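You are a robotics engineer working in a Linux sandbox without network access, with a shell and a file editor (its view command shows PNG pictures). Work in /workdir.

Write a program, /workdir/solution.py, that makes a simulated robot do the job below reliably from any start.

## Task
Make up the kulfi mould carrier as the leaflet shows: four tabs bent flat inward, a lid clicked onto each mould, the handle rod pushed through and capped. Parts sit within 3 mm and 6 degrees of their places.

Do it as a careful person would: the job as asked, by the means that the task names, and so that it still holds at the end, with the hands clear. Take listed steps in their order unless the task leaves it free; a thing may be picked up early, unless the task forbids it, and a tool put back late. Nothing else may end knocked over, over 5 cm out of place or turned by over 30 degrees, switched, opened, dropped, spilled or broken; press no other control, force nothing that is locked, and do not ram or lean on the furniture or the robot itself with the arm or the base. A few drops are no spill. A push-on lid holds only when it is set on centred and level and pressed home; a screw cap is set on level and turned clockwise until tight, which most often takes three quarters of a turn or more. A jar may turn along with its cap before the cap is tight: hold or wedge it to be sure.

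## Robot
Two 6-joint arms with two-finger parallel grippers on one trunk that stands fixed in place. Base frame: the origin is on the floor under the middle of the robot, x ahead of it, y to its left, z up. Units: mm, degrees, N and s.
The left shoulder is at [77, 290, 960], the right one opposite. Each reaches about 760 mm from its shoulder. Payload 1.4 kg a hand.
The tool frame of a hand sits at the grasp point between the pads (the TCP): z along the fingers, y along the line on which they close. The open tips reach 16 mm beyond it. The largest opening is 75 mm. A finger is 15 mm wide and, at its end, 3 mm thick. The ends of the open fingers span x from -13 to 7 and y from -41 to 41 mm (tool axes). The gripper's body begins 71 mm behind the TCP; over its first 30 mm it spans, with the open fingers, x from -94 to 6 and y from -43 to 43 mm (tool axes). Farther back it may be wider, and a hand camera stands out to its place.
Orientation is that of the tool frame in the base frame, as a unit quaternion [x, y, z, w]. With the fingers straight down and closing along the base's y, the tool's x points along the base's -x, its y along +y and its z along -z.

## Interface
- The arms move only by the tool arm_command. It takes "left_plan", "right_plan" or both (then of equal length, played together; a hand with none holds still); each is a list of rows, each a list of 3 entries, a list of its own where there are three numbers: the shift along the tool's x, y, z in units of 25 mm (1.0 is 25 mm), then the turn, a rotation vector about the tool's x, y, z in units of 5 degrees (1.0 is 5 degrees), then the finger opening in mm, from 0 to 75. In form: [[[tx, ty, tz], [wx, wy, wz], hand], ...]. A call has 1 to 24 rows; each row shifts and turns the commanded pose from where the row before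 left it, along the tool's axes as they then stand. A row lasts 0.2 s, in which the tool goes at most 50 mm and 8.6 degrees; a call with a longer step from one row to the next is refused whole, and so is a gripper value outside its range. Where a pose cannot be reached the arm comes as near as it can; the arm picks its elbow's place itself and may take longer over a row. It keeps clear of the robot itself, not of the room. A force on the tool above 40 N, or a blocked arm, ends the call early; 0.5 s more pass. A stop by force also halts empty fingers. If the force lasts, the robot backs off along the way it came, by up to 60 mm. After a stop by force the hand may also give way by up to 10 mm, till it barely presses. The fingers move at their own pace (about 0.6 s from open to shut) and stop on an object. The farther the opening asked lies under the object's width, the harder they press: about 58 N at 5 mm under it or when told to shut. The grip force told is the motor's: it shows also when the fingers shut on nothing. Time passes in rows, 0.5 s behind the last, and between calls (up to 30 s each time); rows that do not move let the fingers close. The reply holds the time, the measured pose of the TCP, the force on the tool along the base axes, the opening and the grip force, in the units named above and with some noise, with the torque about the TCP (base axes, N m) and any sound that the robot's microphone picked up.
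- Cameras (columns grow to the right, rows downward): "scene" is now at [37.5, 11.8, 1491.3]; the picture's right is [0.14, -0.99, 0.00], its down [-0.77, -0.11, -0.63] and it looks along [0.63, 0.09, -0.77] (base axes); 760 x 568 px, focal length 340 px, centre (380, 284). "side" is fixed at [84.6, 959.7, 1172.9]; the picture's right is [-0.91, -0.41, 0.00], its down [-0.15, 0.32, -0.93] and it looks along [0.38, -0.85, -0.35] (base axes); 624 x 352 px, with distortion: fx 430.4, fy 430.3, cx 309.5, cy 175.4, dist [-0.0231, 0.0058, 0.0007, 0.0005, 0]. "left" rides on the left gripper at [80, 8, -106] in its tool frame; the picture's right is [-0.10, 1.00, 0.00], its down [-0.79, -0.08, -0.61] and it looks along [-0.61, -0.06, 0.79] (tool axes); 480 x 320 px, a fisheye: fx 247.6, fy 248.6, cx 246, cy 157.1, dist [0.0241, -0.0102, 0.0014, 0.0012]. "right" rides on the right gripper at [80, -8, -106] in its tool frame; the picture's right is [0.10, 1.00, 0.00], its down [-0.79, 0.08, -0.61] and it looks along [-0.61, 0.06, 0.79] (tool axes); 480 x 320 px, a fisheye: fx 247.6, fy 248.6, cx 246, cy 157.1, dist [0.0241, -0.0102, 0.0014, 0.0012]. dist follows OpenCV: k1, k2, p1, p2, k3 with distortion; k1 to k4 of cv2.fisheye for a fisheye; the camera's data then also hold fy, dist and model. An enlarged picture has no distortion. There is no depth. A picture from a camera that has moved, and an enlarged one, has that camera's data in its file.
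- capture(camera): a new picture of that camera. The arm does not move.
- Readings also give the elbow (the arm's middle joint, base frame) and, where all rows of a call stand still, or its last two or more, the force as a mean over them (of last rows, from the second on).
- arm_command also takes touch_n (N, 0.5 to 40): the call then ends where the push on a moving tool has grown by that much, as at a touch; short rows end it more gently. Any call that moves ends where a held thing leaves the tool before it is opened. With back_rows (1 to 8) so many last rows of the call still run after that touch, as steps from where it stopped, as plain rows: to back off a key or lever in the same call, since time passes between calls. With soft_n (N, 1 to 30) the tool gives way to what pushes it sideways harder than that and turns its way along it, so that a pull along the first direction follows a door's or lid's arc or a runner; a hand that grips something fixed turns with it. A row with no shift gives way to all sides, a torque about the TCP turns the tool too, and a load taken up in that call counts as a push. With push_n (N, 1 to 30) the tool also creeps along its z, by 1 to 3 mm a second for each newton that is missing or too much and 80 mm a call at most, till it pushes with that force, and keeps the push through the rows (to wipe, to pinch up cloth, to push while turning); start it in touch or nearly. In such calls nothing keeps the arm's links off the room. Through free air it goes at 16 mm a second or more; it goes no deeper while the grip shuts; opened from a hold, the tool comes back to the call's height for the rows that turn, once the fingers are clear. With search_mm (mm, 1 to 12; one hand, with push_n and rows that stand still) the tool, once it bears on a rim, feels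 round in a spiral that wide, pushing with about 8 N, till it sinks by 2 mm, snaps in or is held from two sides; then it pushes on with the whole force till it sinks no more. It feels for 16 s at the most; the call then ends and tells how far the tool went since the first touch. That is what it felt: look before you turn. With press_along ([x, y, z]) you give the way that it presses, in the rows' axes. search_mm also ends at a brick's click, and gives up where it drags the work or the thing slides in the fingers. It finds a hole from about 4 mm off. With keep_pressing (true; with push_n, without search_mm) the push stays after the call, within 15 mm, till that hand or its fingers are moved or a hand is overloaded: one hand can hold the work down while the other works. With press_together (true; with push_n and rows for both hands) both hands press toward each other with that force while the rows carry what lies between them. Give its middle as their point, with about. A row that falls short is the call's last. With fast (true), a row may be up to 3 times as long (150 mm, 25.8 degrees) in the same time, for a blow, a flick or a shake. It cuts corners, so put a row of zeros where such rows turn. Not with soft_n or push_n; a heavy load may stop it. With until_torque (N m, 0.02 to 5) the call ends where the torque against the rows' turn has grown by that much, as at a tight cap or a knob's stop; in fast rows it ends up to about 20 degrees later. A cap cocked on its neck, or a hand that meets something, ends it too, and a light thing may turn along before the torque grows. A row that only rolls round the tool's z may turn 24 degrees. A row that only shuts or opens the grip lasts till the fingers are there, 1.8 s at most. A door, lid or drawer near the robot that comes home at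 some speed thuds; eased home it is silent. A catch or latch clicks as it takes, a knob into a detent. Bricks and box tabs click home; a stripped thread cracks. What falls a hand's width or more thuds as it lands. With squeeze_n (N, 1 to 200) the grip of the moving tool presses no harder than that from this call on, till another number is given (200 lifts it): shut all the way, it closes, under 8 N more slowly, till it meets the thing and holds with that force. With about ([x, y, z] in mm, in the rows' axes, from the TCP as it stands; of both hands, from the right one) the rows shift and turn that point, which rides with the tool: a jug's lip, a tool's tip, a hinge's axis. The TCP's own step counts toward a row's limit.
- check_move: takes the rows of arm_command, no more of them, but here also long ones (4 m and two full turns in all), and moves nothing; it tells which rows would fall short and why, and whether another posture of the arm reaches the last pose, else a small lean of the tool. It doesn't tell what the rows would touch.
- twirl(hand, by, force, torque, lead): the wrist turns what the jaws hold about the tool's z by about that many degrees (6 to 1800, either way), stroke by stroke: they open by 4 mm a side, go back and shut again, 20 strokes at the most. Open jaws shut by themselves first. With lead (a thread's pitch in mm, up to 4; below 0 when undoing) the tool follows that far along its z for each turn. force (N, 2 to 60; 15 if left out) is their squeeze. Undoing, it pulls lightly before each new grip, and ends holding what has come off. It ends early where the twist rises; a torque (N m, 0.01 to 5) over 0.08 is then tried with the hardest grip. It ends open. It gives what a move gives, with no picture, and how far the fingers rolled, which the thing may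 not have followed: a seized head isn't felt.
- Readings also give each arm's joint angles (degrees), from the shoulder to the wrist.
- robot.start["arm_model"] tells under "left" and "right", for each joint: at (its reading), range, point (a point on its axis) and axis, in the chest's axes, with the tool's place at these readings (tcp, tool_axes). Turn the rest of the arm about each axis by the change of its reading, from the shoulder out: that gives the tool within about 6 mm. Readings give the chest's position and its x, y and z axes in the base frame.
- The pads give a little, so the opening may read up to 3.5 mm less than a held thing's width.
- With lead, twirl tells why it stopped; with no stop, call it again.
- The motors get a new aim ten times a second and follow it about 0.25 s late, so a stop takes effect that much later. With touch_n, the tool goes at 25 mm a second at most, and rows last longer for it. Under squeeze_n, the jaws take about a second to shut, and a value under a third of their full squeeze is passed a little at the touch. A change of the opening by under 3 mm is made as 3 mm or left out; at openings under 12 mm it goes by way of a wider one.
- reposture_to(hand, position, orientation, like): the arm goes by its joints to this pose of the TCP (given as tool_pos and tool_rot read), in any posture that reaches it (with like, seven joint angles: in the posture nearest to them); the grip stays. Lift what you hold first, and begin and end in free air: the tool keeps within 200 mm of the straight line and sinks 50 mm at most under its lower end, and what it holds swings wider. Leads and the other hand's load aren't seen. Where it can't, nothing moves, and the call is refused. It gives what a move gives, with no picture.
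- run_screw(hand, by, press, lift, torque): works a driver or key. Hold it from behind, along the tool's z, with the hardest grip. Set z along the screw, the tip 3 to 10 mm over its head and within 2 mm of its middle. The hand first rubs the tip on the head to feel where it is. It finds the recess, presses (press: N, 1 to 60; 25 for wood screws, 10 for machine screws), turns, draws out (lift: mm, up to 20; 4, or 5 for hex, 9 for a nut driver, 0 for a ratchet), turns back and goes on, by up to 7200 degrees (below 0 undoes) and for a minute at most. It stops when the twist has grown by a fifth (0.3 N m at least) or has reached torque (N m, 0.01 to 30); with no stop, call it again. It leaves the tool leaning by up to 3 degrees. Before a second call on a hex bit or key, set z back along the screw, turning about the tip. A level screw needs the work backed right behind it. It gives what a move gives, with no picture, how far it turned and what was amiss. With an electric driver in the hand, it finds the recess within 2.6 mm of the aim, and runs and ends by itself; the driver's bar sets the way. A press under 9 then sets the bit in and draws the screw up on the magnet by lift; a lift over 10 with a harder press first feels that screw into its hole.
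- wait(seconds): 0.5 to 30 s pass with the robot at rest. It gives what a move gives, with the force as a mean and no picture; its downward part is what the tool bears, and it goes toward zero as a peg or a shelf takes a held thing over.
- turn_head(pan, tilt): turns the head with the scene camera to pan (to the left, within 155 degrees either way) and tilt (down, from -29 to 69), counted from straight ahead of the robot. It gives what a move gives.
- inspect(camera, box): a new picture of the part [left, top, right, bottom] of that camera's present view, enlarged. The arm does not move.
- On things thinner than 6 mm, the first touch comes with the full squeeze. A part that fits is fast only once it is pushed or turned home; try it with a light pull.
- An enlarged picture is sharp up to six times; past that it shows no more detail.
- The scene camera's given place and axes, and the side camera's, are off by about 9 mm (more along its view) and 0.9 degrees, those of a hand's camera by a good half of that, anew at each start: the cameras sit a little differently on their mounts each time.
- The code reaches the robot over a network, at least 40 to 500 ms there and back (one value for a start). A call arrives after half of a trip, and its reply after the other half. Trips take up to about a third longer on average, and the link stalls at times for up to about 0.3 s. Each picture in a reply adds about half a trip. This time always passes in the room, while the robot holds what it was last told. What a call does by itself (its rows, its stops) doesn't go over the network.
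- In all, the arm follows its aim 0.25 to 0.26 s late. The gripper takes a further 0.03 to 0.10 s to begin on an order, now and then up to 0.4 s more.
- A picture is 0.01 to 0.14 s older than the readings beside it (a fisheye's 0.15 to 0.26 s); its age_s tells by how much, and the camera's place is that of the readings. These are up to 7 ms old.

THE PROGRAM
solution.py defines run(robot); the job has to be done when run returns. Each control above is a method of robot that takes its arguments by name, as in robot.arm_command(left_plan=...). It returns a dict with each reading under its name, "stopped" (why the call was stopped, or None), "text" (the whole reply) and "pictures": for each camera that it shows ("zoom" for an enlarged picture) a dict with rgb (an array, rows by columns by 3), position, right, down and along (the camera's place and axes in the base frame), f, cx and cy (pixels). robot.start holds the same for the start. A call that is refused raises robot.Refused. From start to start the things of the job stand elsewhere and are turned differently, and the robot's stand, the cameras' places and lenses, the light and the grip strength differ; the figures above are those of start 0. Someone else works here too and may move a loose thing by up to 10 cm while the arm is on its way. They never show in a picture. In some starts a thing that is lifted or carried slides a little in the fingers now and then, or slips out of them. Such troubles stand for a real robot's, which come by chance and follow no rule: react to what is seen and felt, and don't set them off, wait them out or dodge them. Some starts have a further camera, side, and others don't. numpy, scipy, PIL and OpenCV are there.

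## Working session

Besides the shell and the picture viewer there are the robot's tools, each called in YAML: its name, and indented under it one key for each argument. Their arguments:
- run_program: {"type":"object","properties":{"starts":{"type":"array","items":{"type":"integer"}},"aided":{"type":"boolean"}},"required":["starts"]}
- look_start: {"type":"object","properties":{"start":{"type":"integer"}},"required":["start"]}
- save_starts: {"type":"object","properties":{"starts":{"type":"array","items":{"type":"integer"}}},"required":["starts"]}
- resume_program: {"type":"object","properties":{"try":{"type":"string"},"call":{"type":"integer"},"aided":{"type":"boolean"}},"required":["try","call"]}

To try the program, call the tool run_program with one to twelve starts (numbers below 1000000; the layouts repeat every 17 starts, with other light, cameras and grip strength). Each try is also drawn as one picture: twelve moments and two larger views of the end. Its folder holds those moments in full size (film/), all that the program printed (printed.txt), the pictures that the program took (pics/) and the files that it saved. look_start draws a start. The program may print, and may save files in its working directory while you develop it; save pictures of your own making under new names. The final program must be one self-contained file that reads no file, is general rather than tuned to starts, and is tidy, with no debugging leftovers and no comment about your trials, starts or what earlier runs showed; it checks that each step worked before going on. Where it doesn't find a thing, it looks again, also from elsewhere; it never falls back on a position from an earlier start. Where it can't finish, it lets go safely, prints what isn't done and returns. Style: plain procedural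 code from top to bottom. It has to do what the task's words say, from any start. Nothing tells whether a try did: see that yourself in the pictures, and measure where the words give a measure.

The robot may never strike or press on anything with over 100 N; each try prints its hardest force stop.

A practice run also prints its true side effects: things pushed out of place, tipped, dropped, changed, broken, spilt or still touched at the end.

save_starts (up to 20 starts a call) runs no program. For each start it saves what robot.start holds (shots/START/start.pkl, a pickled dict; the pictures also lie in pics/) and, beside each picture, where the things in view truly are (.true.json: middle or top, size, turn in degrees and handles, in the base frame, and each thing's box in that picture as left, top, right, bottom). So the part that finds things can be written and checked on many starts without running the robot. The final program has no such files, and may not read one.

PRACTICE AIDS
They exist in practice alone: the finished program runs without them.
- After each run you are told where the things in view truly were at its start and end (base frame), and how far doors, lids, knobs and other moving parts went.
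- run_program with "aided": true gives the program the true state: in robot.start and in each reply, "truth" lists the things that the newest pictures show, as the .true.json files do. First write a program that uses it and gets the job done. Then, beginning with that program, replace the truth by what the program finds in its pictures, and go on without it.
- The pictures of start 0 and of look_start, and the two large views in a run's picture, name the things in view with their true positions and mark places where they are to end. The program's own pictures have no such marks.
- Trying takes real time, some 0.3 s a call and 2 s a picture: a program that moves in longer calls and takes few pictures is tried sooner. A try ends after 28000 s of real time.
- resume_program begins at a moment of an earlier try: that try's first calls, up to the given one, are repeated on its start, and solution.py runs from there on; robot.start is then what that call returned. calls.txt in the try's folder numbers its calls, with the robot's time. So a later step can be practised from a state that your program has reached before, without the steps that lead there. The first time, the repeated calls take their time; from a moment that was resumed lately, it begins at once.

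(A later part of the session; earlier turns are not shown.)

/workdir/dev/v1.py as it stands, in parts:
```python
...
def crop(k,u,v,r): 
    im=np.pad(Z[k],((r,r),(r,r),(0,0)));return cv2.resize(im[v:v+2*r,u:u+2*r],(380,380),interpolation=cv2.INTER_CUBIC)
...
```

run_program:
  starts: [212,213,214,215,216,217,218,219,220,221,222,223]

```text
start 212: the program ran to its end; ended at 1126 s after 612 calls; force stops 0; side effects: none; picture: runs/041_start212/film.png
truly, at the start (base frame, mm): carrier pan middle [533.0, 205.0, 786.0], turned 92.0 degrees; hole plate middle [537.0, 450.0, 824.0], turned -91.0 degrees; kulfi mould middle [502.0, -20.0, 803.0], turned -125.0 degrees; kulfi mould middle [689.0, 54.0, 803.0], turned -103.0 degrees; kulfi mould middle [678.0, -17.0, 803.0], turned 150.0 degrees; kulfi mould middle [488.0, -94.0, 803.0], turned 71.0 degrees; kulfi mould middle [690.0, -128.0, 803.0], turned 89.0 degrees; kulfi mould middle [505.0, -180.0, 803.0], turned -143.0 degrees; handle rod middle [409.0, 522.0, 780.0], turned 178.0 degrees; mould lid middle [403.0, -224.0, 766.0], turned 5.0 degrees; mould lid middle [392.0, 88.0, 766.0], turned -158.0 degrees; mould lid middle [414.0, -29.0, 766.0], turned -95.0 degrees; mould lid middle [471.0, 55.0, 766.0], turned -90.0 degrees; mould lid middle [398.0, 339.0, 766.0], turned 118.0 degrees; mould lid middle [608.0, -184.0, 766.0], turned -76.0 degrees; rod cap middle [413.0, 215.0, 768.0], turned -26.0 degrees
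truly, at the end (base frame, mm): carrier pan middle [429.0, 127.0, 786.0], turned 88.0 degrees; hole plate middle [429.0, 126.0, 858.0], turned -91.0 degrees; kulfi mould middle [400.0, 185.0, 806.0], turned -107.0 degrees; kulfi mould middle [460.0, 67.0, 805.0], turned -86.0 degrees; kulfi mould middle [395.0, 69.0, 805.0], turned 164.0 degrees; kulfi mould middle [465.0, 183.0, 805.0], turned 100.0 degrees; kulfi mould middle [397.0, 126.0, 805.0], turned 129.0 degrees; kulfi mould middle [463.0, 126.0, 805.0], turned -101.0 degrees; handle rod middle [430.0, 127.0, 894.0], turned 179.0 degrees; mould lid middle [400.0, 185.0, 845.0], turned 57.0 degrees; mould lid middle [463.0, 126.0, 845.0], turned 178.0 degrees; mould lid middle [460.0, 67.0, 845.0], turned 124.0 degrees; mould lid middle [397.0, 126.0, 845.0], turned -113.0 degrees; mould lid middle [465.0, 183.0, 845.0], turned 74.0 degrees; mould lid middle [395.0, 69.0, 845.0], turned -37.0 degrees; rod cap middle [428.0, 5.0, 894.0], turned -1.0 degrees
Taking stock, because the lid is not where it was.
The carrier is made up.

start 213: the program ran to its end; ended at 1370 s after 678 calls; force stops 0; side effects: none; picture: runs/041_start213/film.png
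truly, at the start (base frame, mm): carrier pan middle [530.0, 240.0, 786.0], turned -89.0 degrees; hole plate middle [534.0, 596.0, 821.0], turned -89.0 degrees; kulfi mould middle [412.0, 136.0, 803.0], turned -11.0 degrees; kulfi mould middle [600.0, 88.0, 803.0], turned -101.0 degrees; kulfi mould middle [627.0, -161.0, 803.0], turned 89.0 degrees; kulfi mould middle [474.0, -104.0, 803.0], turned 95.0 degrees; kulfi mould middle [693.0, 87.0, 803.0], turned 24.0 degrees; kulfi mould middle [687.0, -28.0, 803.0], turned 132.0 degrees; handle rod middle [416.0, 495.0, 780.0], turned 171.0 degrees; mould lid middle [353.0, 66.0, 766.0], turned 92.0 degrees; mould lid middle [465.0, 54.0, 766.0], turned 0.0 degrees; mould lid middle [366.0, -12.0, 766.0], turned -112.0 degrees; mould lid middle [427.0, -219.0, 766.0], turned 144.0 degrees; mould lid middle [442.0, -39.0, 766.0], turned 171.0 degrees; mould lid middle [558.0, -169.0, 766.0], turned -159.0 degrees; rod cap middle [433.0, 273.0, 768.0], turned 55.0 degrees
truly, at the end (base frame, mm): carrier pan middle [398.0, 118.0, 786.0], turned -88.0 degrees; hole plate middle [397.0, 117.0, 858.0], turned -88.0 degrees; kulfi mould middle [429.0, 177.0, 805.0], turned -4.0 degrees; kulfi mould middle [432.0, 59.0, 805.0], turned -134.0 degrees; kulfi mould middle [430.0, 117.0, 805.0], turned 119.0 degrees; kulfi mould middle [364.0, 174.0, 805.0], turned 124.0 degrees; kulfi mould middle [365.0, 59.0, 805.0], turned 55.0 degrees; kulfi mould middle [363.0, 117.0, 805.0], turned 166.0 degrees; handle rod middle [397.0, 118.0, 894.0], turned -178.0 degrees; mould lid middle [364.0, 174.0, 845.0], turned 98.0 degrees; mould lid middle [430.0, 117.0, 845.0], turned 5.0 degrees; mould lid middle [429.0, 177.0, 845.0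], turned -106.0 degrees; mould lid middle [363.0, 117.0, 845.0], turned -162.0 degrees; mould lid middle [365.0, 59.0, 845.0], turned 138.0 degrees; mould lid middle [432.0, 59.0, 845.0], turned -129.0 degrees; rod cap middle [401.0, -3.0, 894.0], turned 2.0 degrees
The carrier is made up.

start 214: the program ran to its end; ended at 1072 s after 601 calls; force stops 0; side effects: none; picture: runs/041_start214/film.png
truly, at the start (base frame, mm): carrier pan middle [515.0, 200.0, 786.0], turned -90.0 degrees; hole plate middle [534.0, 464.0, 824.0], turned -80.0 degrees; kulfi mould middle [387.0, 135.0, 803.0], turned 118.0 degrees; kulfi mould middle [473.0, -193.0, 803.0], turned 151.0 degrees; kulfi mould middle [468.0, 9.0, 803.0], turned -106.0 degrees; kulfi mould middle [688.0, -68.0, 803.0], turned -4.0 degrees; kulfi mould middle [596.0, -225.0, 803.0], turned 64.0 degrees; kulfi mould middle [681.0, 26.0, 803.0], turned 35.0 degrees; handle rod middle [413.0, 507.0, 780.0], turned -179.0 degrees; mould lid middle [383.0, 53.0, 766.0], turned -97.0 degrees; mould lid middle [380.0, -124.0, 766.0], turned 82.0 degrees; mould lid middle [400.0, -205.0, 766.0], turned 116.0 degrees; mould lid middle [576.0, 59.0, 766.0], turned 92.0 degrees; mould lid middle [693.0, -148.0, 766.0], turned 82.0 degrees; mould lid middle [461.0, -103.0, 766.0], turned -139.0 degrees; rod cap middle [359.0, 373.0, 768.0], turned -179.0 degrees
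truly, at the end (base frame, mm): carrier pan middle [397.0, 97.0, 786.0], turned -90.0 degrees; hole plate middle [396.0, 97.0, 858.0], turned -90.0 degrees; kulfi mould middle [430.0, 155.0, 805.0], turned 125.0 degrees; kulfi mould middle [429.0, 99.0, 805.0], turned 180.0 degrees; kulfi mould middle [364.0, 155.0, 805.0], turned -89.0 degrees; kulfi mould middle [364.0, 99.0, 805.0], turned 25.0 degrees; kulfi mould middle [428.0, 40.0, 805.0], turned 102.0 degrees; kulfi mould middle [362.0, 40.0, 806.0], turned 54.0 degrees; handle rod middle [397.0, 99.0, 894.0], turned -180.0 degrees; mould lid middle [364.0, 155.0, 845.0], turned -91.0 degrees; mould lid middle [430.0, 155.0, 845.0], turned 102.0 degrees; mould lid middle [428.0, 40.0, 845.0], turned 146.0 degrees; mould lid middle [364.0, 99.0, 845.0], turned 99.0 degrees; mould lid middle [362.0, 40.0, 845.0], turned 124.0 degrees; mould lid middle [429.0, 99.0, 845.0], turned -124.0 degrees; rod cap middle [398.0, -23.0, 894.0], turned -180.0 degrees
The carrier is made up.

start 215: the program ran to its end; ended at 1122 s after 654 calls; force stops 0; side effects: none; picture: runs/041_start215/film.png
truly, at the start (base frame, mm): carrier pan middle [533.0, 183.0, 786.0], turned 85.0 degrees; hole plate middle [561.0, 440.0, 824.0], turned -90.0 degrees; kulfi mould middle [694.0, -108.0, 803.0], turned 26.0 degrees; kulfi mould middle [477.0, -136.0, 803.0], turned 64.0 degrees; kulfi mould middle [639.0, -295.0, 803.0], turned -152.0 degrees; kulfi mould middle [488.0, 20.0, 803.0], turned 137.0 degrees; kulfi mould middle [686.0, -218.0, 803.0], turned 58.0 degrees; kulfi mould middle [550.0, -267.0, 803.0], turned 108.0 degrees; handle rod middle [444.0, 437.0, 780.0], turned -173.0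 degrees; mould lid middle [403.0, 163.0, 766.0], turned -174.0 degrees; mould lid middle [405.0, 85.0, 766.0], turned -42.0 degrees; mould lid middle [362.0, -229.0, 766.0], turned -31.0 degrees; mould lid middle [403.0, -33.0, 766.0], turned -121.0 degrees; mould lid middle [463.0, -235.0, 766.0], turned 56.0 degrees; mould lid middle [384.0, -146.0, 766.0], turned 11.0 degrees; rod cap middle [410.0, 258.0, 768.0], turned -117.0 degrees
truly, at the end (base frame, mm): carrier pan middle [411.0, 99.0, 786.0], turned 89.0 degrees; hole plate middle [411.0, 97.0, 858.0], turned -91.0 degrees; kulfi mould middle [377.0, 99.0, 806.0], turned 67.0 degrees; kulfi mould middle [379.0, 157.0, 805.0], turned 94.0 degrees; kulfi mould middle [375.0, 40.0, 806.0], turned -111.0 degrees; kulfi mould middle [445.0, 156.0, 805.0], turned 155.0 degrees; kulfi mould middle [442.0, 38.0, 805.0], turned 39.0 degrees; kulfi mould middle [444.0, 98.0, 805.0], turned 150.0 degrees; handle rod middle [411.0, 99.0, 894.0], turned 180.0 degrees; mould lid middle [445.0, 156.0, 845.0], turned 157.0 degrees; mould lid middle [377.0, 99.0, 845.0], turned -27.0 degrees; mould lid middle [379.0, 157.0, 845.0], turned 9.0 degrees; mould lid middle [376.0, 40.0, 845.0], turned -93.0 degrees; mould lid middle [442.0, 38.0, 845.0], turned 85.0 degrees; mould lid middle [444.0, 98.0, 845.0], turned 30.0 degrees; rod cap middle [410.0, -23.0, 894.0], turned 0.0 degrees
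Taking stock, because the lid is not where it was.
The carrier is made up.

start 216: the program ran to its end; ended at 1124 s after 611 calls; force stops 0; side effects: none; picture: runs/041_start216/film.png
truly, at the start (base frame, mm): carrier pan middle [535.0, 235.0, 786.0], turned 100.0 degrees; hole plate middle [538.0, 511.0, 819.0], turned 83.0 degrees; kulfi mould middle [692.0, -101.0, 803.0], turned -124.0 degrees; kulfi mould middle [506.0, -272.0, 803.0], turned -91.0 degrees; kulfi mould middle [686.0, -225.0, 803.0], turned -168.0 degrees; kulfi mould middle [404.0, 118.0, 803.0], turned 113.0 degrees; kulfi mould middle [553.0, -188.0, 809.0], turned -174.0 degrees; kulfi mould middle [406.0, -314.0, 803.0], turned -141.0 degrees; handle rod middle [392.0, 436.0, 780.0], turned -169.0 degrees; mould lid middle [354.0, 33.0, 766.0], turned -135.0 degrees; mould lid middle [446.0, -101.0, 766.0], turned -118.0 degrees; mould lid middle [402.0, -218.0, 766.0], turned -69.0 degrees; mould lid middle [464.0, 33.0, 766.0], turned -175.0 degrees; mould lid middle [572.0, 24.0, 766.0], turned -81.0 degrees; mould lid middle [479.0, -174.0, 766.0], turned -96.0 degrees; rod cap middle [381.0, 180.0, 768.0], turned -54.0 degrees
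truly, at the end (base frame, mm): carrier pan middle [396.0, 95.0, 786.0], turned 89.0 degrees; hole plate middle [396.0, 94.0, 858.0], turned 89.0 degrees; kulfi mould middle [363.0, 36.0, 805.0], turned -95.0 degrees; kulfi mould middle [428.0, 92.0, 805.0], turned -55.0 degrees; kulfi mould middle [363.0, 95.0, 805.0], turned -112.0 degrees; kulfi mould middle [429.0, 152.0, 805.0], turned 117.0 degrees; kulfi mould middle [364.0, 152.0, 805.0], turned -133.0 degrees; kulfi mould middle [429.0, 35.0, 805.0], turned -82.0 degrees; handle rod middle [396.0, 95.0, 894.0], turned 178.0 degrees; mould lid middle [429.0, 152.0, 845.0], turned -143.0 degrees; mould lid middle [428.0, 92.0, 845.0], turned -101.0 degrees; mould lid middle [364.0, 152.0, 845.0], turned -25.0 degrees; mould lid middle [363.0, 95.0, 845.0], turned -159.0 degrees; mould lid middle [363.0, 36.0, 845.0], turned -75.0 degrees; mould lid middle [429.0, 35.0, 845.0], turned -64.0 degrees; rod cap middle [392.0, -26.0, 894.0], turned -2.0 degrees
The carrier is made up.

start 217: the program ran to its end; ended at 1320 s after 651 calls; force stops 0; side effects: none; picture: runs/041_start217/film.png
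truly, at the start (base frame, mm): carrier pan middle [495.0, 205.0, 786.0], turned -92.0 degrees; hole plate middle [549.0, 505.0, 824.0], turned 90.0 degrees; kulfi mould middle [376.0, 194.0, 803.0], turned -130.0 degrees; kulfi mould middle [669.0, -54.0, 803.0], turned 125.0 degrees; kulfi mould middle [600.0, 68.0, 803.0], turned 111.0 degrees; kulfi mould middle [381.0, 126.0, 803.0], turned 162.0 degrees; kulfi mould middle [591.0, -226.0, 803.0], turned 101.0 degrees; kulfi mould middle [673.0, -224.0, 803.0], turned -95.0 degrees; handle rod middle [416.0, 464.0, 780.0], turned -180.0 degrees; mould lid middle [416.0, -120.0, 766.0], turned -5.0 degrees; mould lid middle [465.0, -208.0, 766.0], turned -7.0 degrees; mould lid middle [404.0, 2.0, 766.0], turned 172.0 degrees; mould lid middle [360.0, 298.0, 766.0], turned 94.0 degrees; mould lid middle [711.0, 81.0, 766.0], turned 168.0 degrees; mould lid middle [390.0, -219.0, 766.0], turned -64.0 degrees; rod cap middle [351.0, 522.0, 768.0], turned -102.0 degrees
truly, at the end (base frame, mm): carrier pan middle [393.0, 88.0, 786.0], turned -89.0 degrees; hole plate middle [392.0, 87.0, 858.0], turned 91.0 degrees; kulfi mould middle [424.0, 147.0, 805.0], turned -128.0 degrees; kulfi mould middle [361.0, 29.0, 805.0], turned 149.0 degrees; kulfi mould middle [427.0, 29.0, 805.0], turned 83.0 degrees; kulfi mould middle [356.0, 145.0, 805.0], turned 156.0 degrees; kulfi mould middle [424.0, 87.0, 805.0], turned 144.0 degrees; kulfi mould middle [358.0, 86.0, 805.0], turned -44.0 degrees; handle rod middle [392.0, 89.0, 894.0], turned -178.0 degrees; mould lid middle [358.0, 86.0, 845.0], turned 27.0 degrees; mould lid middle [424.0, 87.0, 845.0], turned 26.0 degrees; mould lid middle [356.0, 145.0, 845.0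], turned -168.0 degrees; mould lid middle [424.0, 147.0, 845.0], turned 53.0 degrees; mould lid middle [361.0, 29.0, 845.0], turned 125.0 degrees; mould lid middle [427.0, 29.0, 845.0], turned -32.0 degrees; rod cap middle [396.0, -33.0, 894.0], turned -178.0 degrees
Taking stock, because the lid is not where it was.
The carrier is made up.

start 218: the program ran to its end; ended at 1185 s after 613 calls; force stops 0; side effects: none; picture: runs/041_start218/film.png
truly, at the start (base frame, mm): carrier pan middle [508.0, 212.0, 786.0], turned -95.0 degrees; hole plate middle [493.0, 506.0, 824.0], turned -88.0 degrees; kulfi mould middle [514.0, -253.0, 803.0], turned -177.0 degrees; kulfi mould middle [651.0, -49.0, 803.0], turned 10.0 degrees; kulfi mould middle [492.0, 58.0, 803.0], turned 146.0 degrees; kulfi mould middle [585.0, 46.0, 803.0], turned -109.0 degrees; kulfi mould middle [503.0, -75.0, 809.0], turned -90.0 degrees; kulfi mould middle [633.0, -128.0, 803.0], turned 163.0 degrees; handle rod middle [373.0, 397.0, 780.0], turned -168.0 degrees; mould lid middle [340.0, 85.0, 766.0], turned 45.0 degrees; mould lid middle [386.0, 207.0, 766.0], turned 115.0 degrees; mould lid middle [336.0, -171.0, 766.0], turned -79.0 degrees; mould lid middle [361.0, -1.0, 766.0], turned 132.0 degrees; mould lid middle [412.0, -90.0, 766.0], turned -154.0 degrees; mould lid middle [417.0, -190.0, 766.0], turned -163.0 degrees; rod cap middle [361.0, 640.0, 768.0], turned 67.0 degrees
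truly, at the end (base frame, mm): carrier pan middle [445.0, 143.0, 786.0], turned -90.0 degrees; hole plate middle [445.0, 143.0, 858.0], turned -91.0 degrees; kulfi mould middle [411.0, 86.0, 805.0], turned -106.0 degrees; kulfi mould middle [412.0, 145.0, 805.0], turned 40.0 degrees; kulfi mould middle [477.0, 144.0, 806.0], turned 146.0 degrees; kulfi mould middle [476.0, 86.0, 806.0], turned -147.0 degrees; kulfi mould middle [477.0, 202.0, 806.0], turned -60.0 degrees; kulfi mould middle [411.0, 201.0, 806.0], turned -157.0 degrees; handle rod middle [446.0, 144.0, 894.0], turned 180.0 degrees; mould lid middle [477.0, 85.0, 845.0], turned 2.0 degrees; mould lid middle [412.0, 145.0, 845.0], turned 107.0 degrees; mould lid middle [411.0, 201.0, 845.0], turned -50.0 degrees; mould lid middle [477.0, 201.0, 845.0], turned 173.0 degrees; mould lid middle [477.0, 144.0, 845.0], turned -147.0 degrees; mould lid middle [411.0, 86.0, 845.0], turned -97.0 degrees; rod cap middle [445.0, 22.0, 894.0], turned 0.0 degrees
The carrier is made up.

start 219: the program ran to its end; ended at 1263 s after 696 calls; force stops 0; side effects: none; picture: runs/041_start219/film.png
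truly, at the start (base frame, mm): carrier pan middle [537.0, 260.0, 786.0], turned -105.0 degrees; hole plate middle [526.0, 510.0, 824.0], turned -92.0 degrees; kulfi mould middle [610.0, 98.0, 803.0], turned -35.0 degrees; kulfi mould middle [691.0, -170.0, 803.0], turned -175.0 degrees; kulfi mould middle [459.0, -199.0, 803.0], turned -7.0 degrees; kulfi mould middle [522.0, 103.0, 803.0], turned 19.0 degrees; kulfi mould middle [595.0, -182.0, 803.0], turned -81.0 degrees; kulfi mould middle [504.0, -128.0, 803.0], turned 163.0 degrees; handle rod middle [420.0, 566.0, 780.0], turned 177.0 degrees; mould lid middle [366.0, 74.0, 766.0], turned -160.0 degrees; mould lid middle [401.0, -39.0, 766.0], turned -85.0 degrees; mould lid middle [413.0, -113.0, 766.0], turned -74.0 degrees; mould lid middle [446.0, 61.0, 766.0], turned -179.0 degrees; mould lid middle [469.0, -34.0, 766.0], turned -87.0 degrees; mould lid middle [388.0, -202.0, 766.0], turned 34.0 degrees; rod cap middle [391.0, 238.0, 768.0], turned -5.0 degrees
truly, at the end (base frame, mm): carrier pan middle [396.0, 122.0, 786.0], turned -90.0 degrees; hole plate middle [395.0, 121.0, 858.0], turned -90.0 degrees; kulfi mould middle [429.0, 61.0, 805.0], turned -78.0 degrees; kulfi mould middle [362.0, 63.0, 805.0], turned -156.0 degrees; kulfi mould middle [362.0, 177.0, 805.0], turned 44.0 degrees; kulfi mould middle [428.0, 178.0, 805.0], turned 26.0 degrees; kulfi mould middle [362.0, 120.0, 805.0], turned -29.0 degrees; kulfi mould middle [429.0, 120.0, 805.0], turned -179.0 degrees; handle rod middle [396.0, 122.0, 894.0], turned 180.0 degrees; mould lid middle [362.0, 177.0, 845.0], turned -154.0 degrees; mould lid middle [362.0, 63.0, 845.0], turned -151.0 degrees; mould lid middle [428.0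, 178.0, 845.0], turned -55.0 degrees; mould lid middle [429.0, 120.0, 845.0], turned 177.0 degrees; mould lid middle [429.0, 61.0, 845.0], turned -126.0 degrees; mould lid middle [362.0, 120.0, 845.0], turned 72.0 degrees; rod cap middle [395.0, 0.0, 894.0], turned 0.0 degrees
The carrier is made up.

start 220: the program ran to its end; ended at 1089 s after 579 calls; force stops 0; side effects: none; picture: runs/041_start220/film.png
truly, at the start (base frame, mm): carrier pan middle [537.0, 57.0, 786.0], turned -90.0 degrees; hole plate middle [555.0, 330.0, 824.0], turned -90.0 degrees; kulfi mould middle [689.0, -279.0, 803.0], turned -143.0 degrees; kulfi mould middle [494.0, -386.0, 803.0], turned -154.0 degrees; kulfi mould middle [472.0, -108.0, 803.0], turned -180.0 degrees; kulfi mould middle [564.0, -93.0, 803.0], turned 146.0 degrees; kulfi mould middle [695.0, -138.0, 803.0], turned -88.0 degrees; kulfi mould middle [398.0, -411.0, 803.0], turned 24.0 degrees; handle rod middle [438.0, 363.0, 780.0], turned 171.0 degrees; mould lid middle [388.0, -138.0, 766.0], turned 177.0 degrees; mould lid middle [386.0, -218.0, 766.0], turned -71.0 degrees; mould lid middle [392.0, -329.0, 766.0], turned -86.0 degrees; mould lid middle [401.0, 56.0, 766.0], turned -146.0 degrees; mould lid middle [481.0, -220.0, 766.0], turned -91.0 degrees; mould lid middle [479.0, -286.0, 766.0], turned -9.0 degrees; rod cap middle [362.0, 337.0, 768.0], turned 128.0 degrees
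truly, at the end (base frame, mm): carrier pan middle [393.0, 87.0, 786.0], turned -91.0 degrees; hole plate middle [393.0, 86.0, 858.0], turned -92.0 degrees; kulfi mould middle [361.0, 88.0, 805.0], turned -91.0 degrees; kulfi mould middle [426.0, 86.0, 805.0], turned -100.0 degrees; kulfi mould middle [361.0, 145.0, 805.0], turned -149.0 degrees; kulfi mould middle [427.0, 144.0, 805.0], turned 176.0 degrees; kulfi mould middle [357.0, 30.0, 805.0], turned -62.0 degrees; kulfi mould middle [424.0, 28.0, 805.0], turned 102.0 degrees; handle rod middle [394.0, 87.0, 894.0], turned 178.0 degrees; mould lid middle [426.0, 86.0, 845.0], turned -178.0 degrees; mould lid middle [424.0, 28.0, 845.0], turned -41.0 degrees; mould lid middle [357.0, 30.0, 845.0], turned -20.0 degrees; mould lid middle [427.0, 144.0, 845.0], turned -151.0 degrees; mould lid middle [361.0, 88.0, 845.0], turned -51.0 degrees; mould lid middle [361.0, 145.0, 845.0], turned 41.0 degrees; rod cap middle [389.0, -34.0, 894.0], turned -2.0 degrees
The carrier is made up.

start 221: the program ran to its end; ended at 1096 s after 650 calls; force stops 0; side effects: none; picture: runs/041_start221/film.png
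truly, at the start (base frame, mm): carrier pan middle [515.0, 152.0, 786.0], turned -85.0 degrees; hole plate middle [533.0, 449.0, 824.0], turned -80.0 degrees; kulfi mould middle [665.0, -43.0, 803.0], turned -152.0 degrees; kulfi mould middle [682.0, -267.0, 803.0], turned 155.0 degrees; kulfi mould middle [685.0, -152.0, 803.0], turned 31.0 degrees; kulfi mould middle [479.0, -215.0, 803.0], turned 88.0 degrees; kulfi mould middle [565.0, -282.0, 803.0], turned 5.0 degrees; kulfi mould middle [438.0, -303.0, 803.0], turned 137.0 degrees; handle rod middle [407.0, 461.0, 780.0], turned -173.0 degrees; mould lid middle [392.0, 136.0, 766.0], turned -150.0 degrees; mould lid middle [381.0, 23.0, 766.0], turned 64.0 degrees; mould lid middle [417.0, -220.0, 766.0], turned -94.0 degrees; mould lid middle [467.0, -2.0, 766.0], turned -176.0 degrees; mould lid middle [482.0, -116.0, 766.0], turned -93.0 degrees; mould lid middle [408.0, -129.0, 766.0], turned -166.0 degrees; rod cap middle [611.0, 218.0, 768.0], turned 0.0 degrees
truly, at the end (base frame, mm): carrier pan middle [422.0, 102.0, 786.0], turned -91.0 degrees; hole plate middle [422.0, 101.0, 858.0], turned -91.0 degrees; kulfi mould middle [453.0, 41.0, 805.0], turned -137.0 degrees; kulfi mould middle [388.0, 100.0, 805.0], turned -152.0 degrees; kulfi mould middle [388.0, 43.0, 805.0], turned 57.0 degrees; kulfi mould middle [390.0, 159.0, 805.0], turned 122.0 degrees; kulfi mould middle [456.0, 100.0, 805.0], turned 47.0 degrees; kulfi mould middle [456.0, 160.0, 805.0], turned -176.0 degrees; handle rod middle [423.0, 103.0, 894.0], turned 179.0 degrees; mould lid middle [453.0, 41.0, 845.0], turned -156.0 degrees; mould lid middle [388.0, 43.0, 845.0], turned 65.0 degrees; mould lid middle [456.0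, 100.0, 845.0], turned -65.0 degrees; mould lid middle [388.0, 100.0, 845.0], turned -173.0 degrees; mould lid middle [390.0, 159.0, 845.0], turned -64.0 degrees; mould lid middle [456.0, 160.0, 845.0], turned -150.0 degrees; rod cap middle [421.0, -19.0, 894.0], turned -1.0 degrees
Taking stock, because the fingers missed the lid.
The carrier is made up.

start 222: the program ran to its end; ended at 1106 s after 592 calls; force stops 0; side effects: none; picture: runs/041_start222/film.png
truly, at the start (base frame, mm): carrier pan middle [464.0, 198.0, 786.0], turned -89.0 degrees; hole plate middle [488.0, 478.0, 824.0], turned -90.0 degrees; kulfi mould middle [532.0, 49.0, 803.0], turned 37.0 degrees; kulfi mould middle [526.0, -250.0, 803.0], turned -93.0 degrees; kulfi mould middle [641.0, 4.0, 803.0], turned -44.0 degrees; kulfi mould middle [344.0, 194.0, 803.0], turned 102.0 degrees; kulfi mould middle [634.0, -71.0, 803.0], turned 95.0 degrees; kulfi mould middle [603.0, -223.0, 803.0], turned -42.0 degrees; handle rod middle [343.0, 455.0, 780.0], turned -169.0 degrees; mould lid middle [332.0, -222.0, 766.0], turned -81.0 degrees; mould lid middle [332.0, -58.0, 766.0], turned -108.0 degrees; mould lid middle [343.0, -139.0, 766.0], turned 139.0 degrees; mould lid middle [339.0, 66.0, 766.0], turned 94.0 degrees; mould lid middle [422.0, 42.0, 766.0], turned -73.0 degrees; mould lid middle [421.0, -162.0, 766.0], turned 167.0 degrees; rod cap middle [450.0, 332.0, 768.0], turned 33.0 degrees
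truly, at the end (base frame, mm): carrier pan middle [404.0, 158.0, 786.0], turned -89.0 degrees; hole plate middle [405.0, 158.0, 858.0], turned -90.0 degrees; kulfi mould middle [371.0, 216.0, 805.0], turned 42.0 degrees; kulfi mould middle [372.0, 99.0, 805.0], turned -17.0 degrees; kulfi mould middle [438.0, 100.0, 805.0], turned -26.0 degrees; kulfi mould middle [437.0, 217.0, 805.0], turned 85.0 degrees; kulfi mould middle [372.0, 159.0, 805.0], turned 125.0 degrees; kulfi mould middle [438.0, 159.0, 805.0], turned -1.0 degrees; handle rod middle [404.0, 160.0, 894.0], turned -180.0 degrees; mould lid middle [438.0, 100.0, 845.0], turned -74.0 degrees; mould lid middle [437.0, 217.0, 845.0], turned -102.0 degrees; mould lid middle [371.0, 216.0, 845.0], turned -179.0 degrees; mould lid middle [372.0, 159.0, 845.0], turned 100.0 degrees; mould lid middle [372.0, 99.0, 845.0], turned 31.0 degrees; mould lid middle [438.0, 159.0, 845.0], turned -176.0 degrees; rod cap middle [404.0, 38.0, 894.0], turned 0.0 degrees
The carrier is made up.

start 223: the program ran to its end; ended at 1010 s after 584 calls; force stops 0; side effects: none; picture: runs/041_start223/film.png
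truly, at the start (base frame, mm): carrier pan middle [471.0, 181.0, 786.0], turned 14.0 degrees; hole plate middle [549.0, 459.0, 819.0], turned 92.0 degrees; kulfi mould middle [485.0, -185.0, 803.0], turned -106.0 degrees; kulfi mould middle [672.0, -184.0, 803.0], turned 81.0 degrees; kulfi mould middle [692.0, 63.0, 803.0], turned 163.0 degrees; kulfi mould middle [578.0, -197.0, 803.0], turned -16.0 degrees; kulfi mould middle [691.0, -9.0, 803.0], turned -144.0 degrees; kulfi mould middle [553.0, -87.0, 809.0], turned -90.0 degrees; handle rod middle [414.0, 539.0, 780.0], turned 178.0 degrees; mould lid middle [461.0, 306.0, 766.0], turned -91.0 degrees; mould lid middle [481.0, -27.0, 766.0], turned -6.0 degrees; mould lid middle [348.0, -23.0, 766.0], turned -126.0 degrees; mould lid middle [376.0, 52.0, 766.0], turned -10.0 degrees; mould lid middle [387.0, -184.0, 766.0], turned -59.0 degrees; mould lid middle [399.0, -102.0, 766.0], turned -87.0 degrees; rod cap middle [480.0, 539.0, 768.0], turned 12.0 degrees
truly, at the end (base frame, mm): carrier pan middle [394.0, 142.0, 786.0], turned 89.0 degrees; hole plate middle [393.0, 142.0, 858.0], turned 89.0 degrees; kulfi mould middle [362.0, 202.0, 805.0], turned -52.0 degrees; kulfi mould middle [427.0, 142.0, 805.0], turned 120.0 degrees; kulfi mould middle [424.0, 83.0, 805.0], turned -176.0 degrees; kulfi mould middle [358.0, 86.0, 805.0], turned 36.0 degrees; kulfi mould middle [362.0, 144.0, 806.0], turned -116.0 degrees; kulfi mould middle [427.0, 201.0, 806.0], turned -64.0 degrees; handle rod middle [392.0, 143.0, 894.0], turned 179.0 degrees; mould lid middle [358.0, 86.0, 845.0], turned -123.0 degrees; mould lid middle [361.0, 143.0, 845.0], turned 9.0 degrees; mould lid middle [362.0, 202.0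, 845.0], turned -157.0 degrees; mould lid middle [427.0, 200.0, 845.0], turned -7.0 degrees; mould lid middle [424.0, 83.0, 845.0], turned -25.0 degrees; mould lid middle [427.0, 142.0, 845.0], turned -86.0 degrees; rod cap middle [390.0, 21.0, 894.0], turned -1.0 degrees
The carrier is made up.
```

```bash
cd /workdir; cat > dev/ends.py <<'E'
import sys,glob,os,json
from PIL import Image,ImageDraw
run=sys.argv[1];A=[];B=[]
for d in sorted(glob.glob(f'/workdir/runs/{run}_start*')):
    Z=[(int(os.path.basename(f)[:-9]),f) for f in glob.glob(d+'/pics/*_zoom.png')];Z.sort()
    n=[k for k,_ in Z]
    # the review after the tabs: a zoom, three tiles and another zoom in a row
    i=[i for i in range(len(n)-4) if n[i]>160 and n[i+4]-n[i]<=6][0]
    for L,f in ((A,Z[i][1]),(B,Z[-1][1])):
        im=Image.open(f).convert('RGB').resize((475,355),Image.LANCZOS);ImageDraw.Draw(im).text((3,3),d[-8:]+' '+f[-12:],fill=(255,255,0));L.append(im)
for L,o in ((A,'a'),(B,'b')):
    M=Image.new('RGB',(475*4,355*((len(L)+3)//4)))
    for k,im in enumerate(L): M.paste(im,(k%4*475,k//4*355))
    M.save(f'/workdir/dev/{o}.png')
E
python dev/ends.py 041
```

```text
(no output)
```

View /workdir/dev/a.png

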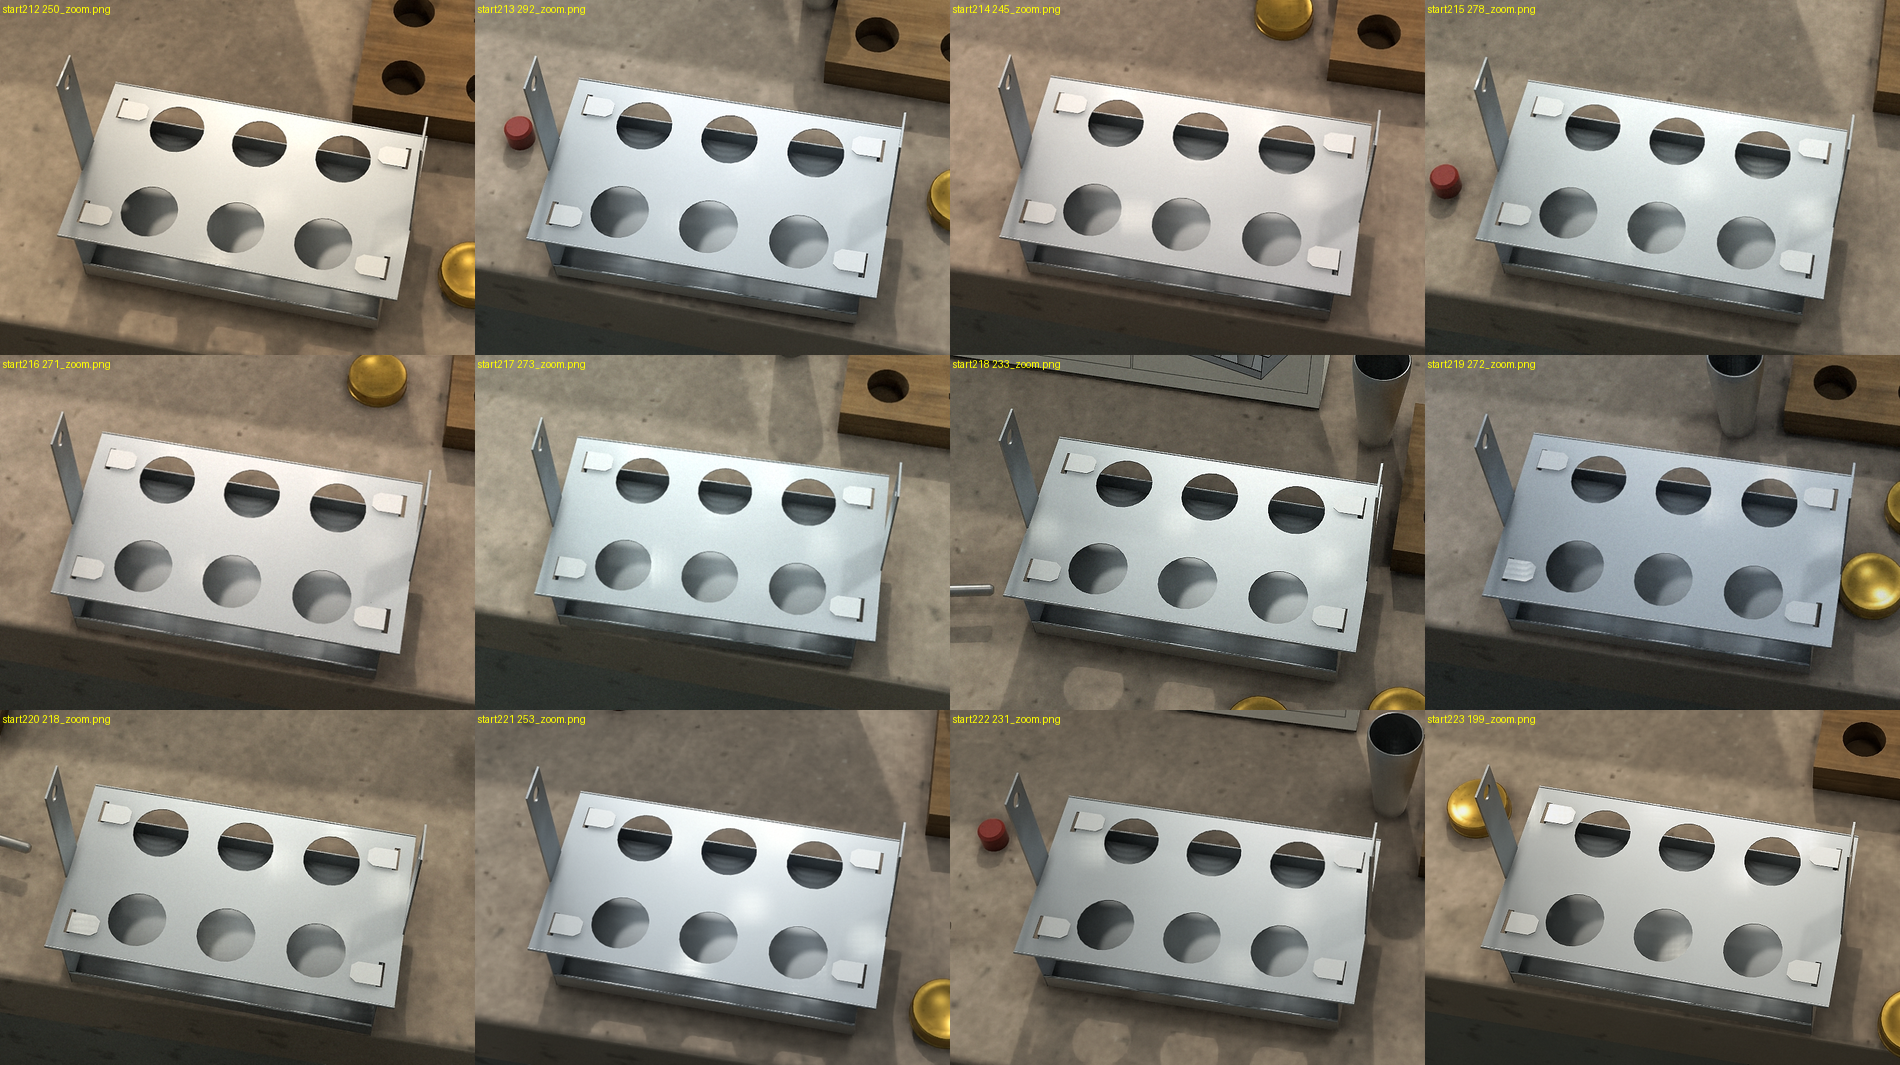

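View /workdir/dev/b.png

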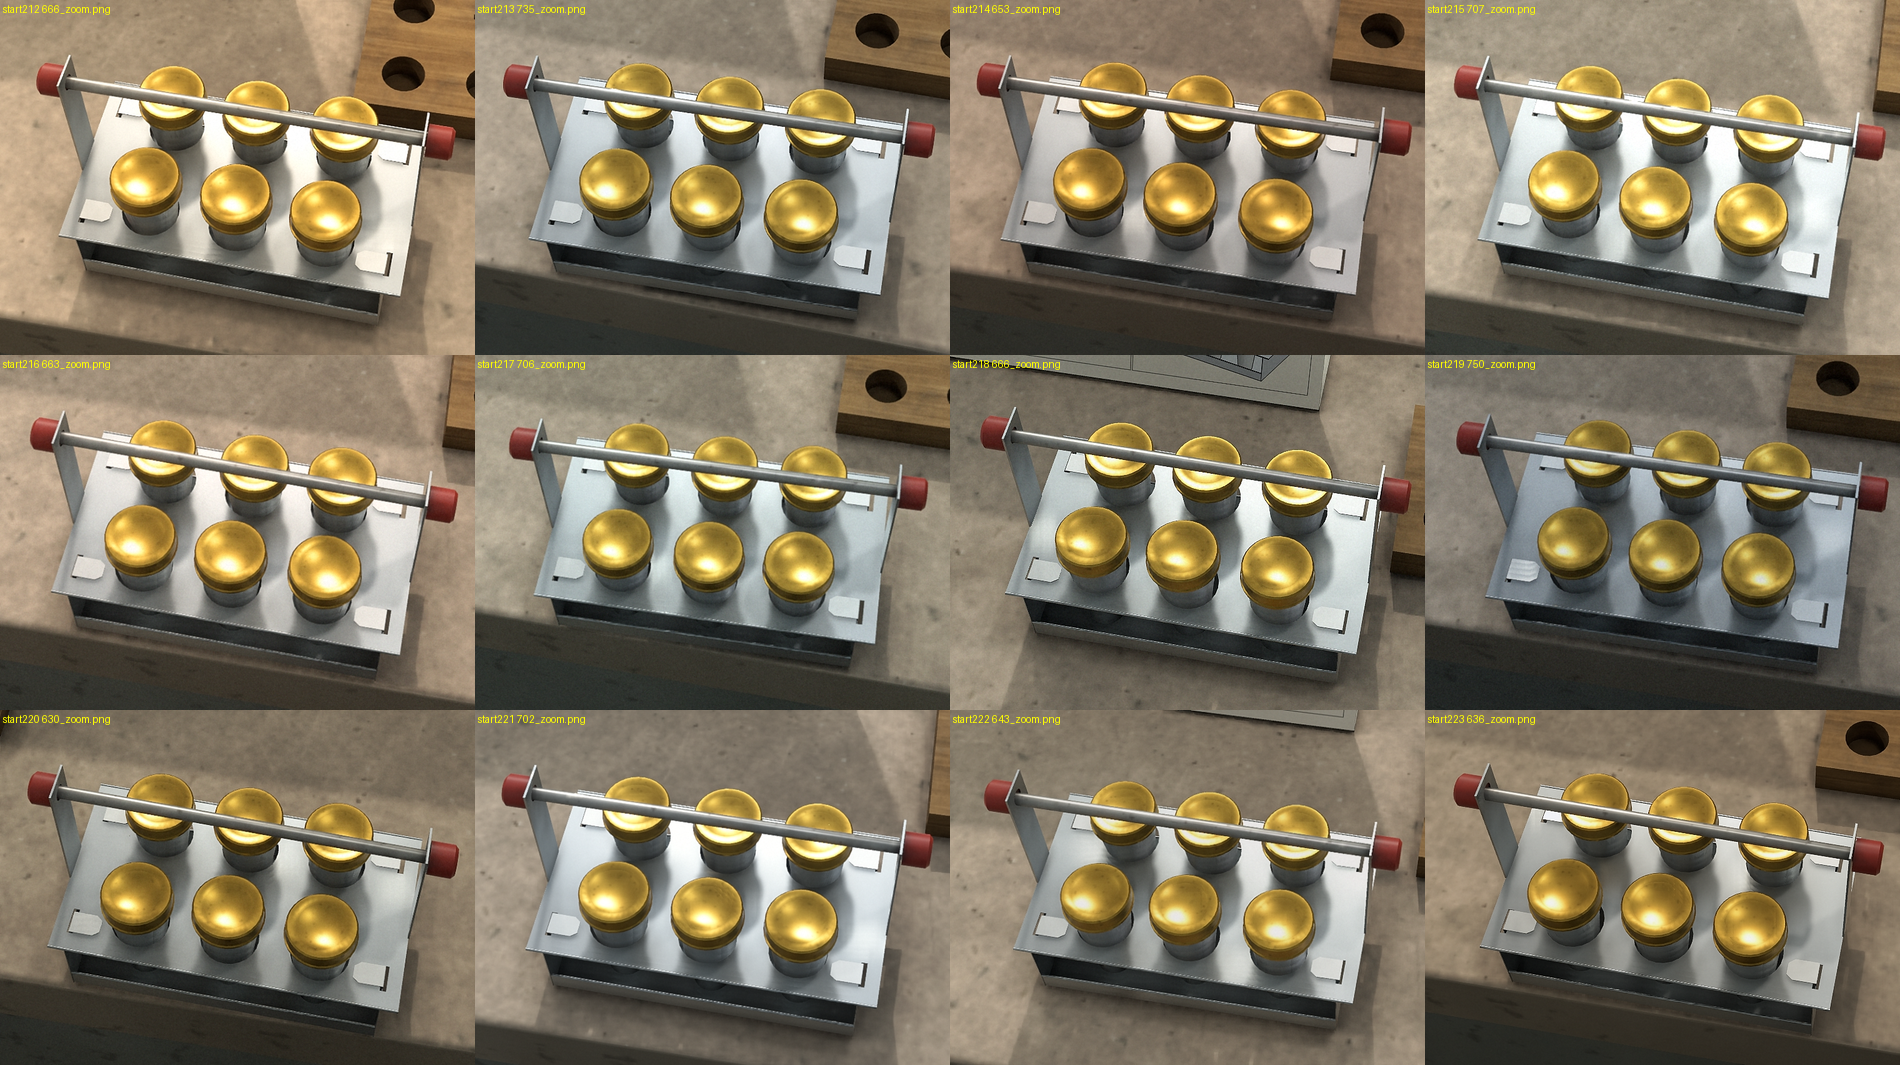

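```bash
cd /workdir; python - <<'E'
from PIL import Image
fs=[('219','272',(20,300,140,400)),('220','218',(70,300,190,400)),('221','253',(80,300,200,400))]
M=Image.new('RGB',(1440,400))
for k,(s,n,b) in enumerate(fs):
    im=Image.open(f'runs/041_start{s}/pics/{n}_zoom.png').convert('RGB')
    if s=='219': b=(90,295,210,395)
    M.paste(im.crop(b).resize((480,400),Image.BICUBIC),(480*k,0))
M.save('dev/a.png')
E
```

```text
(no output)
```

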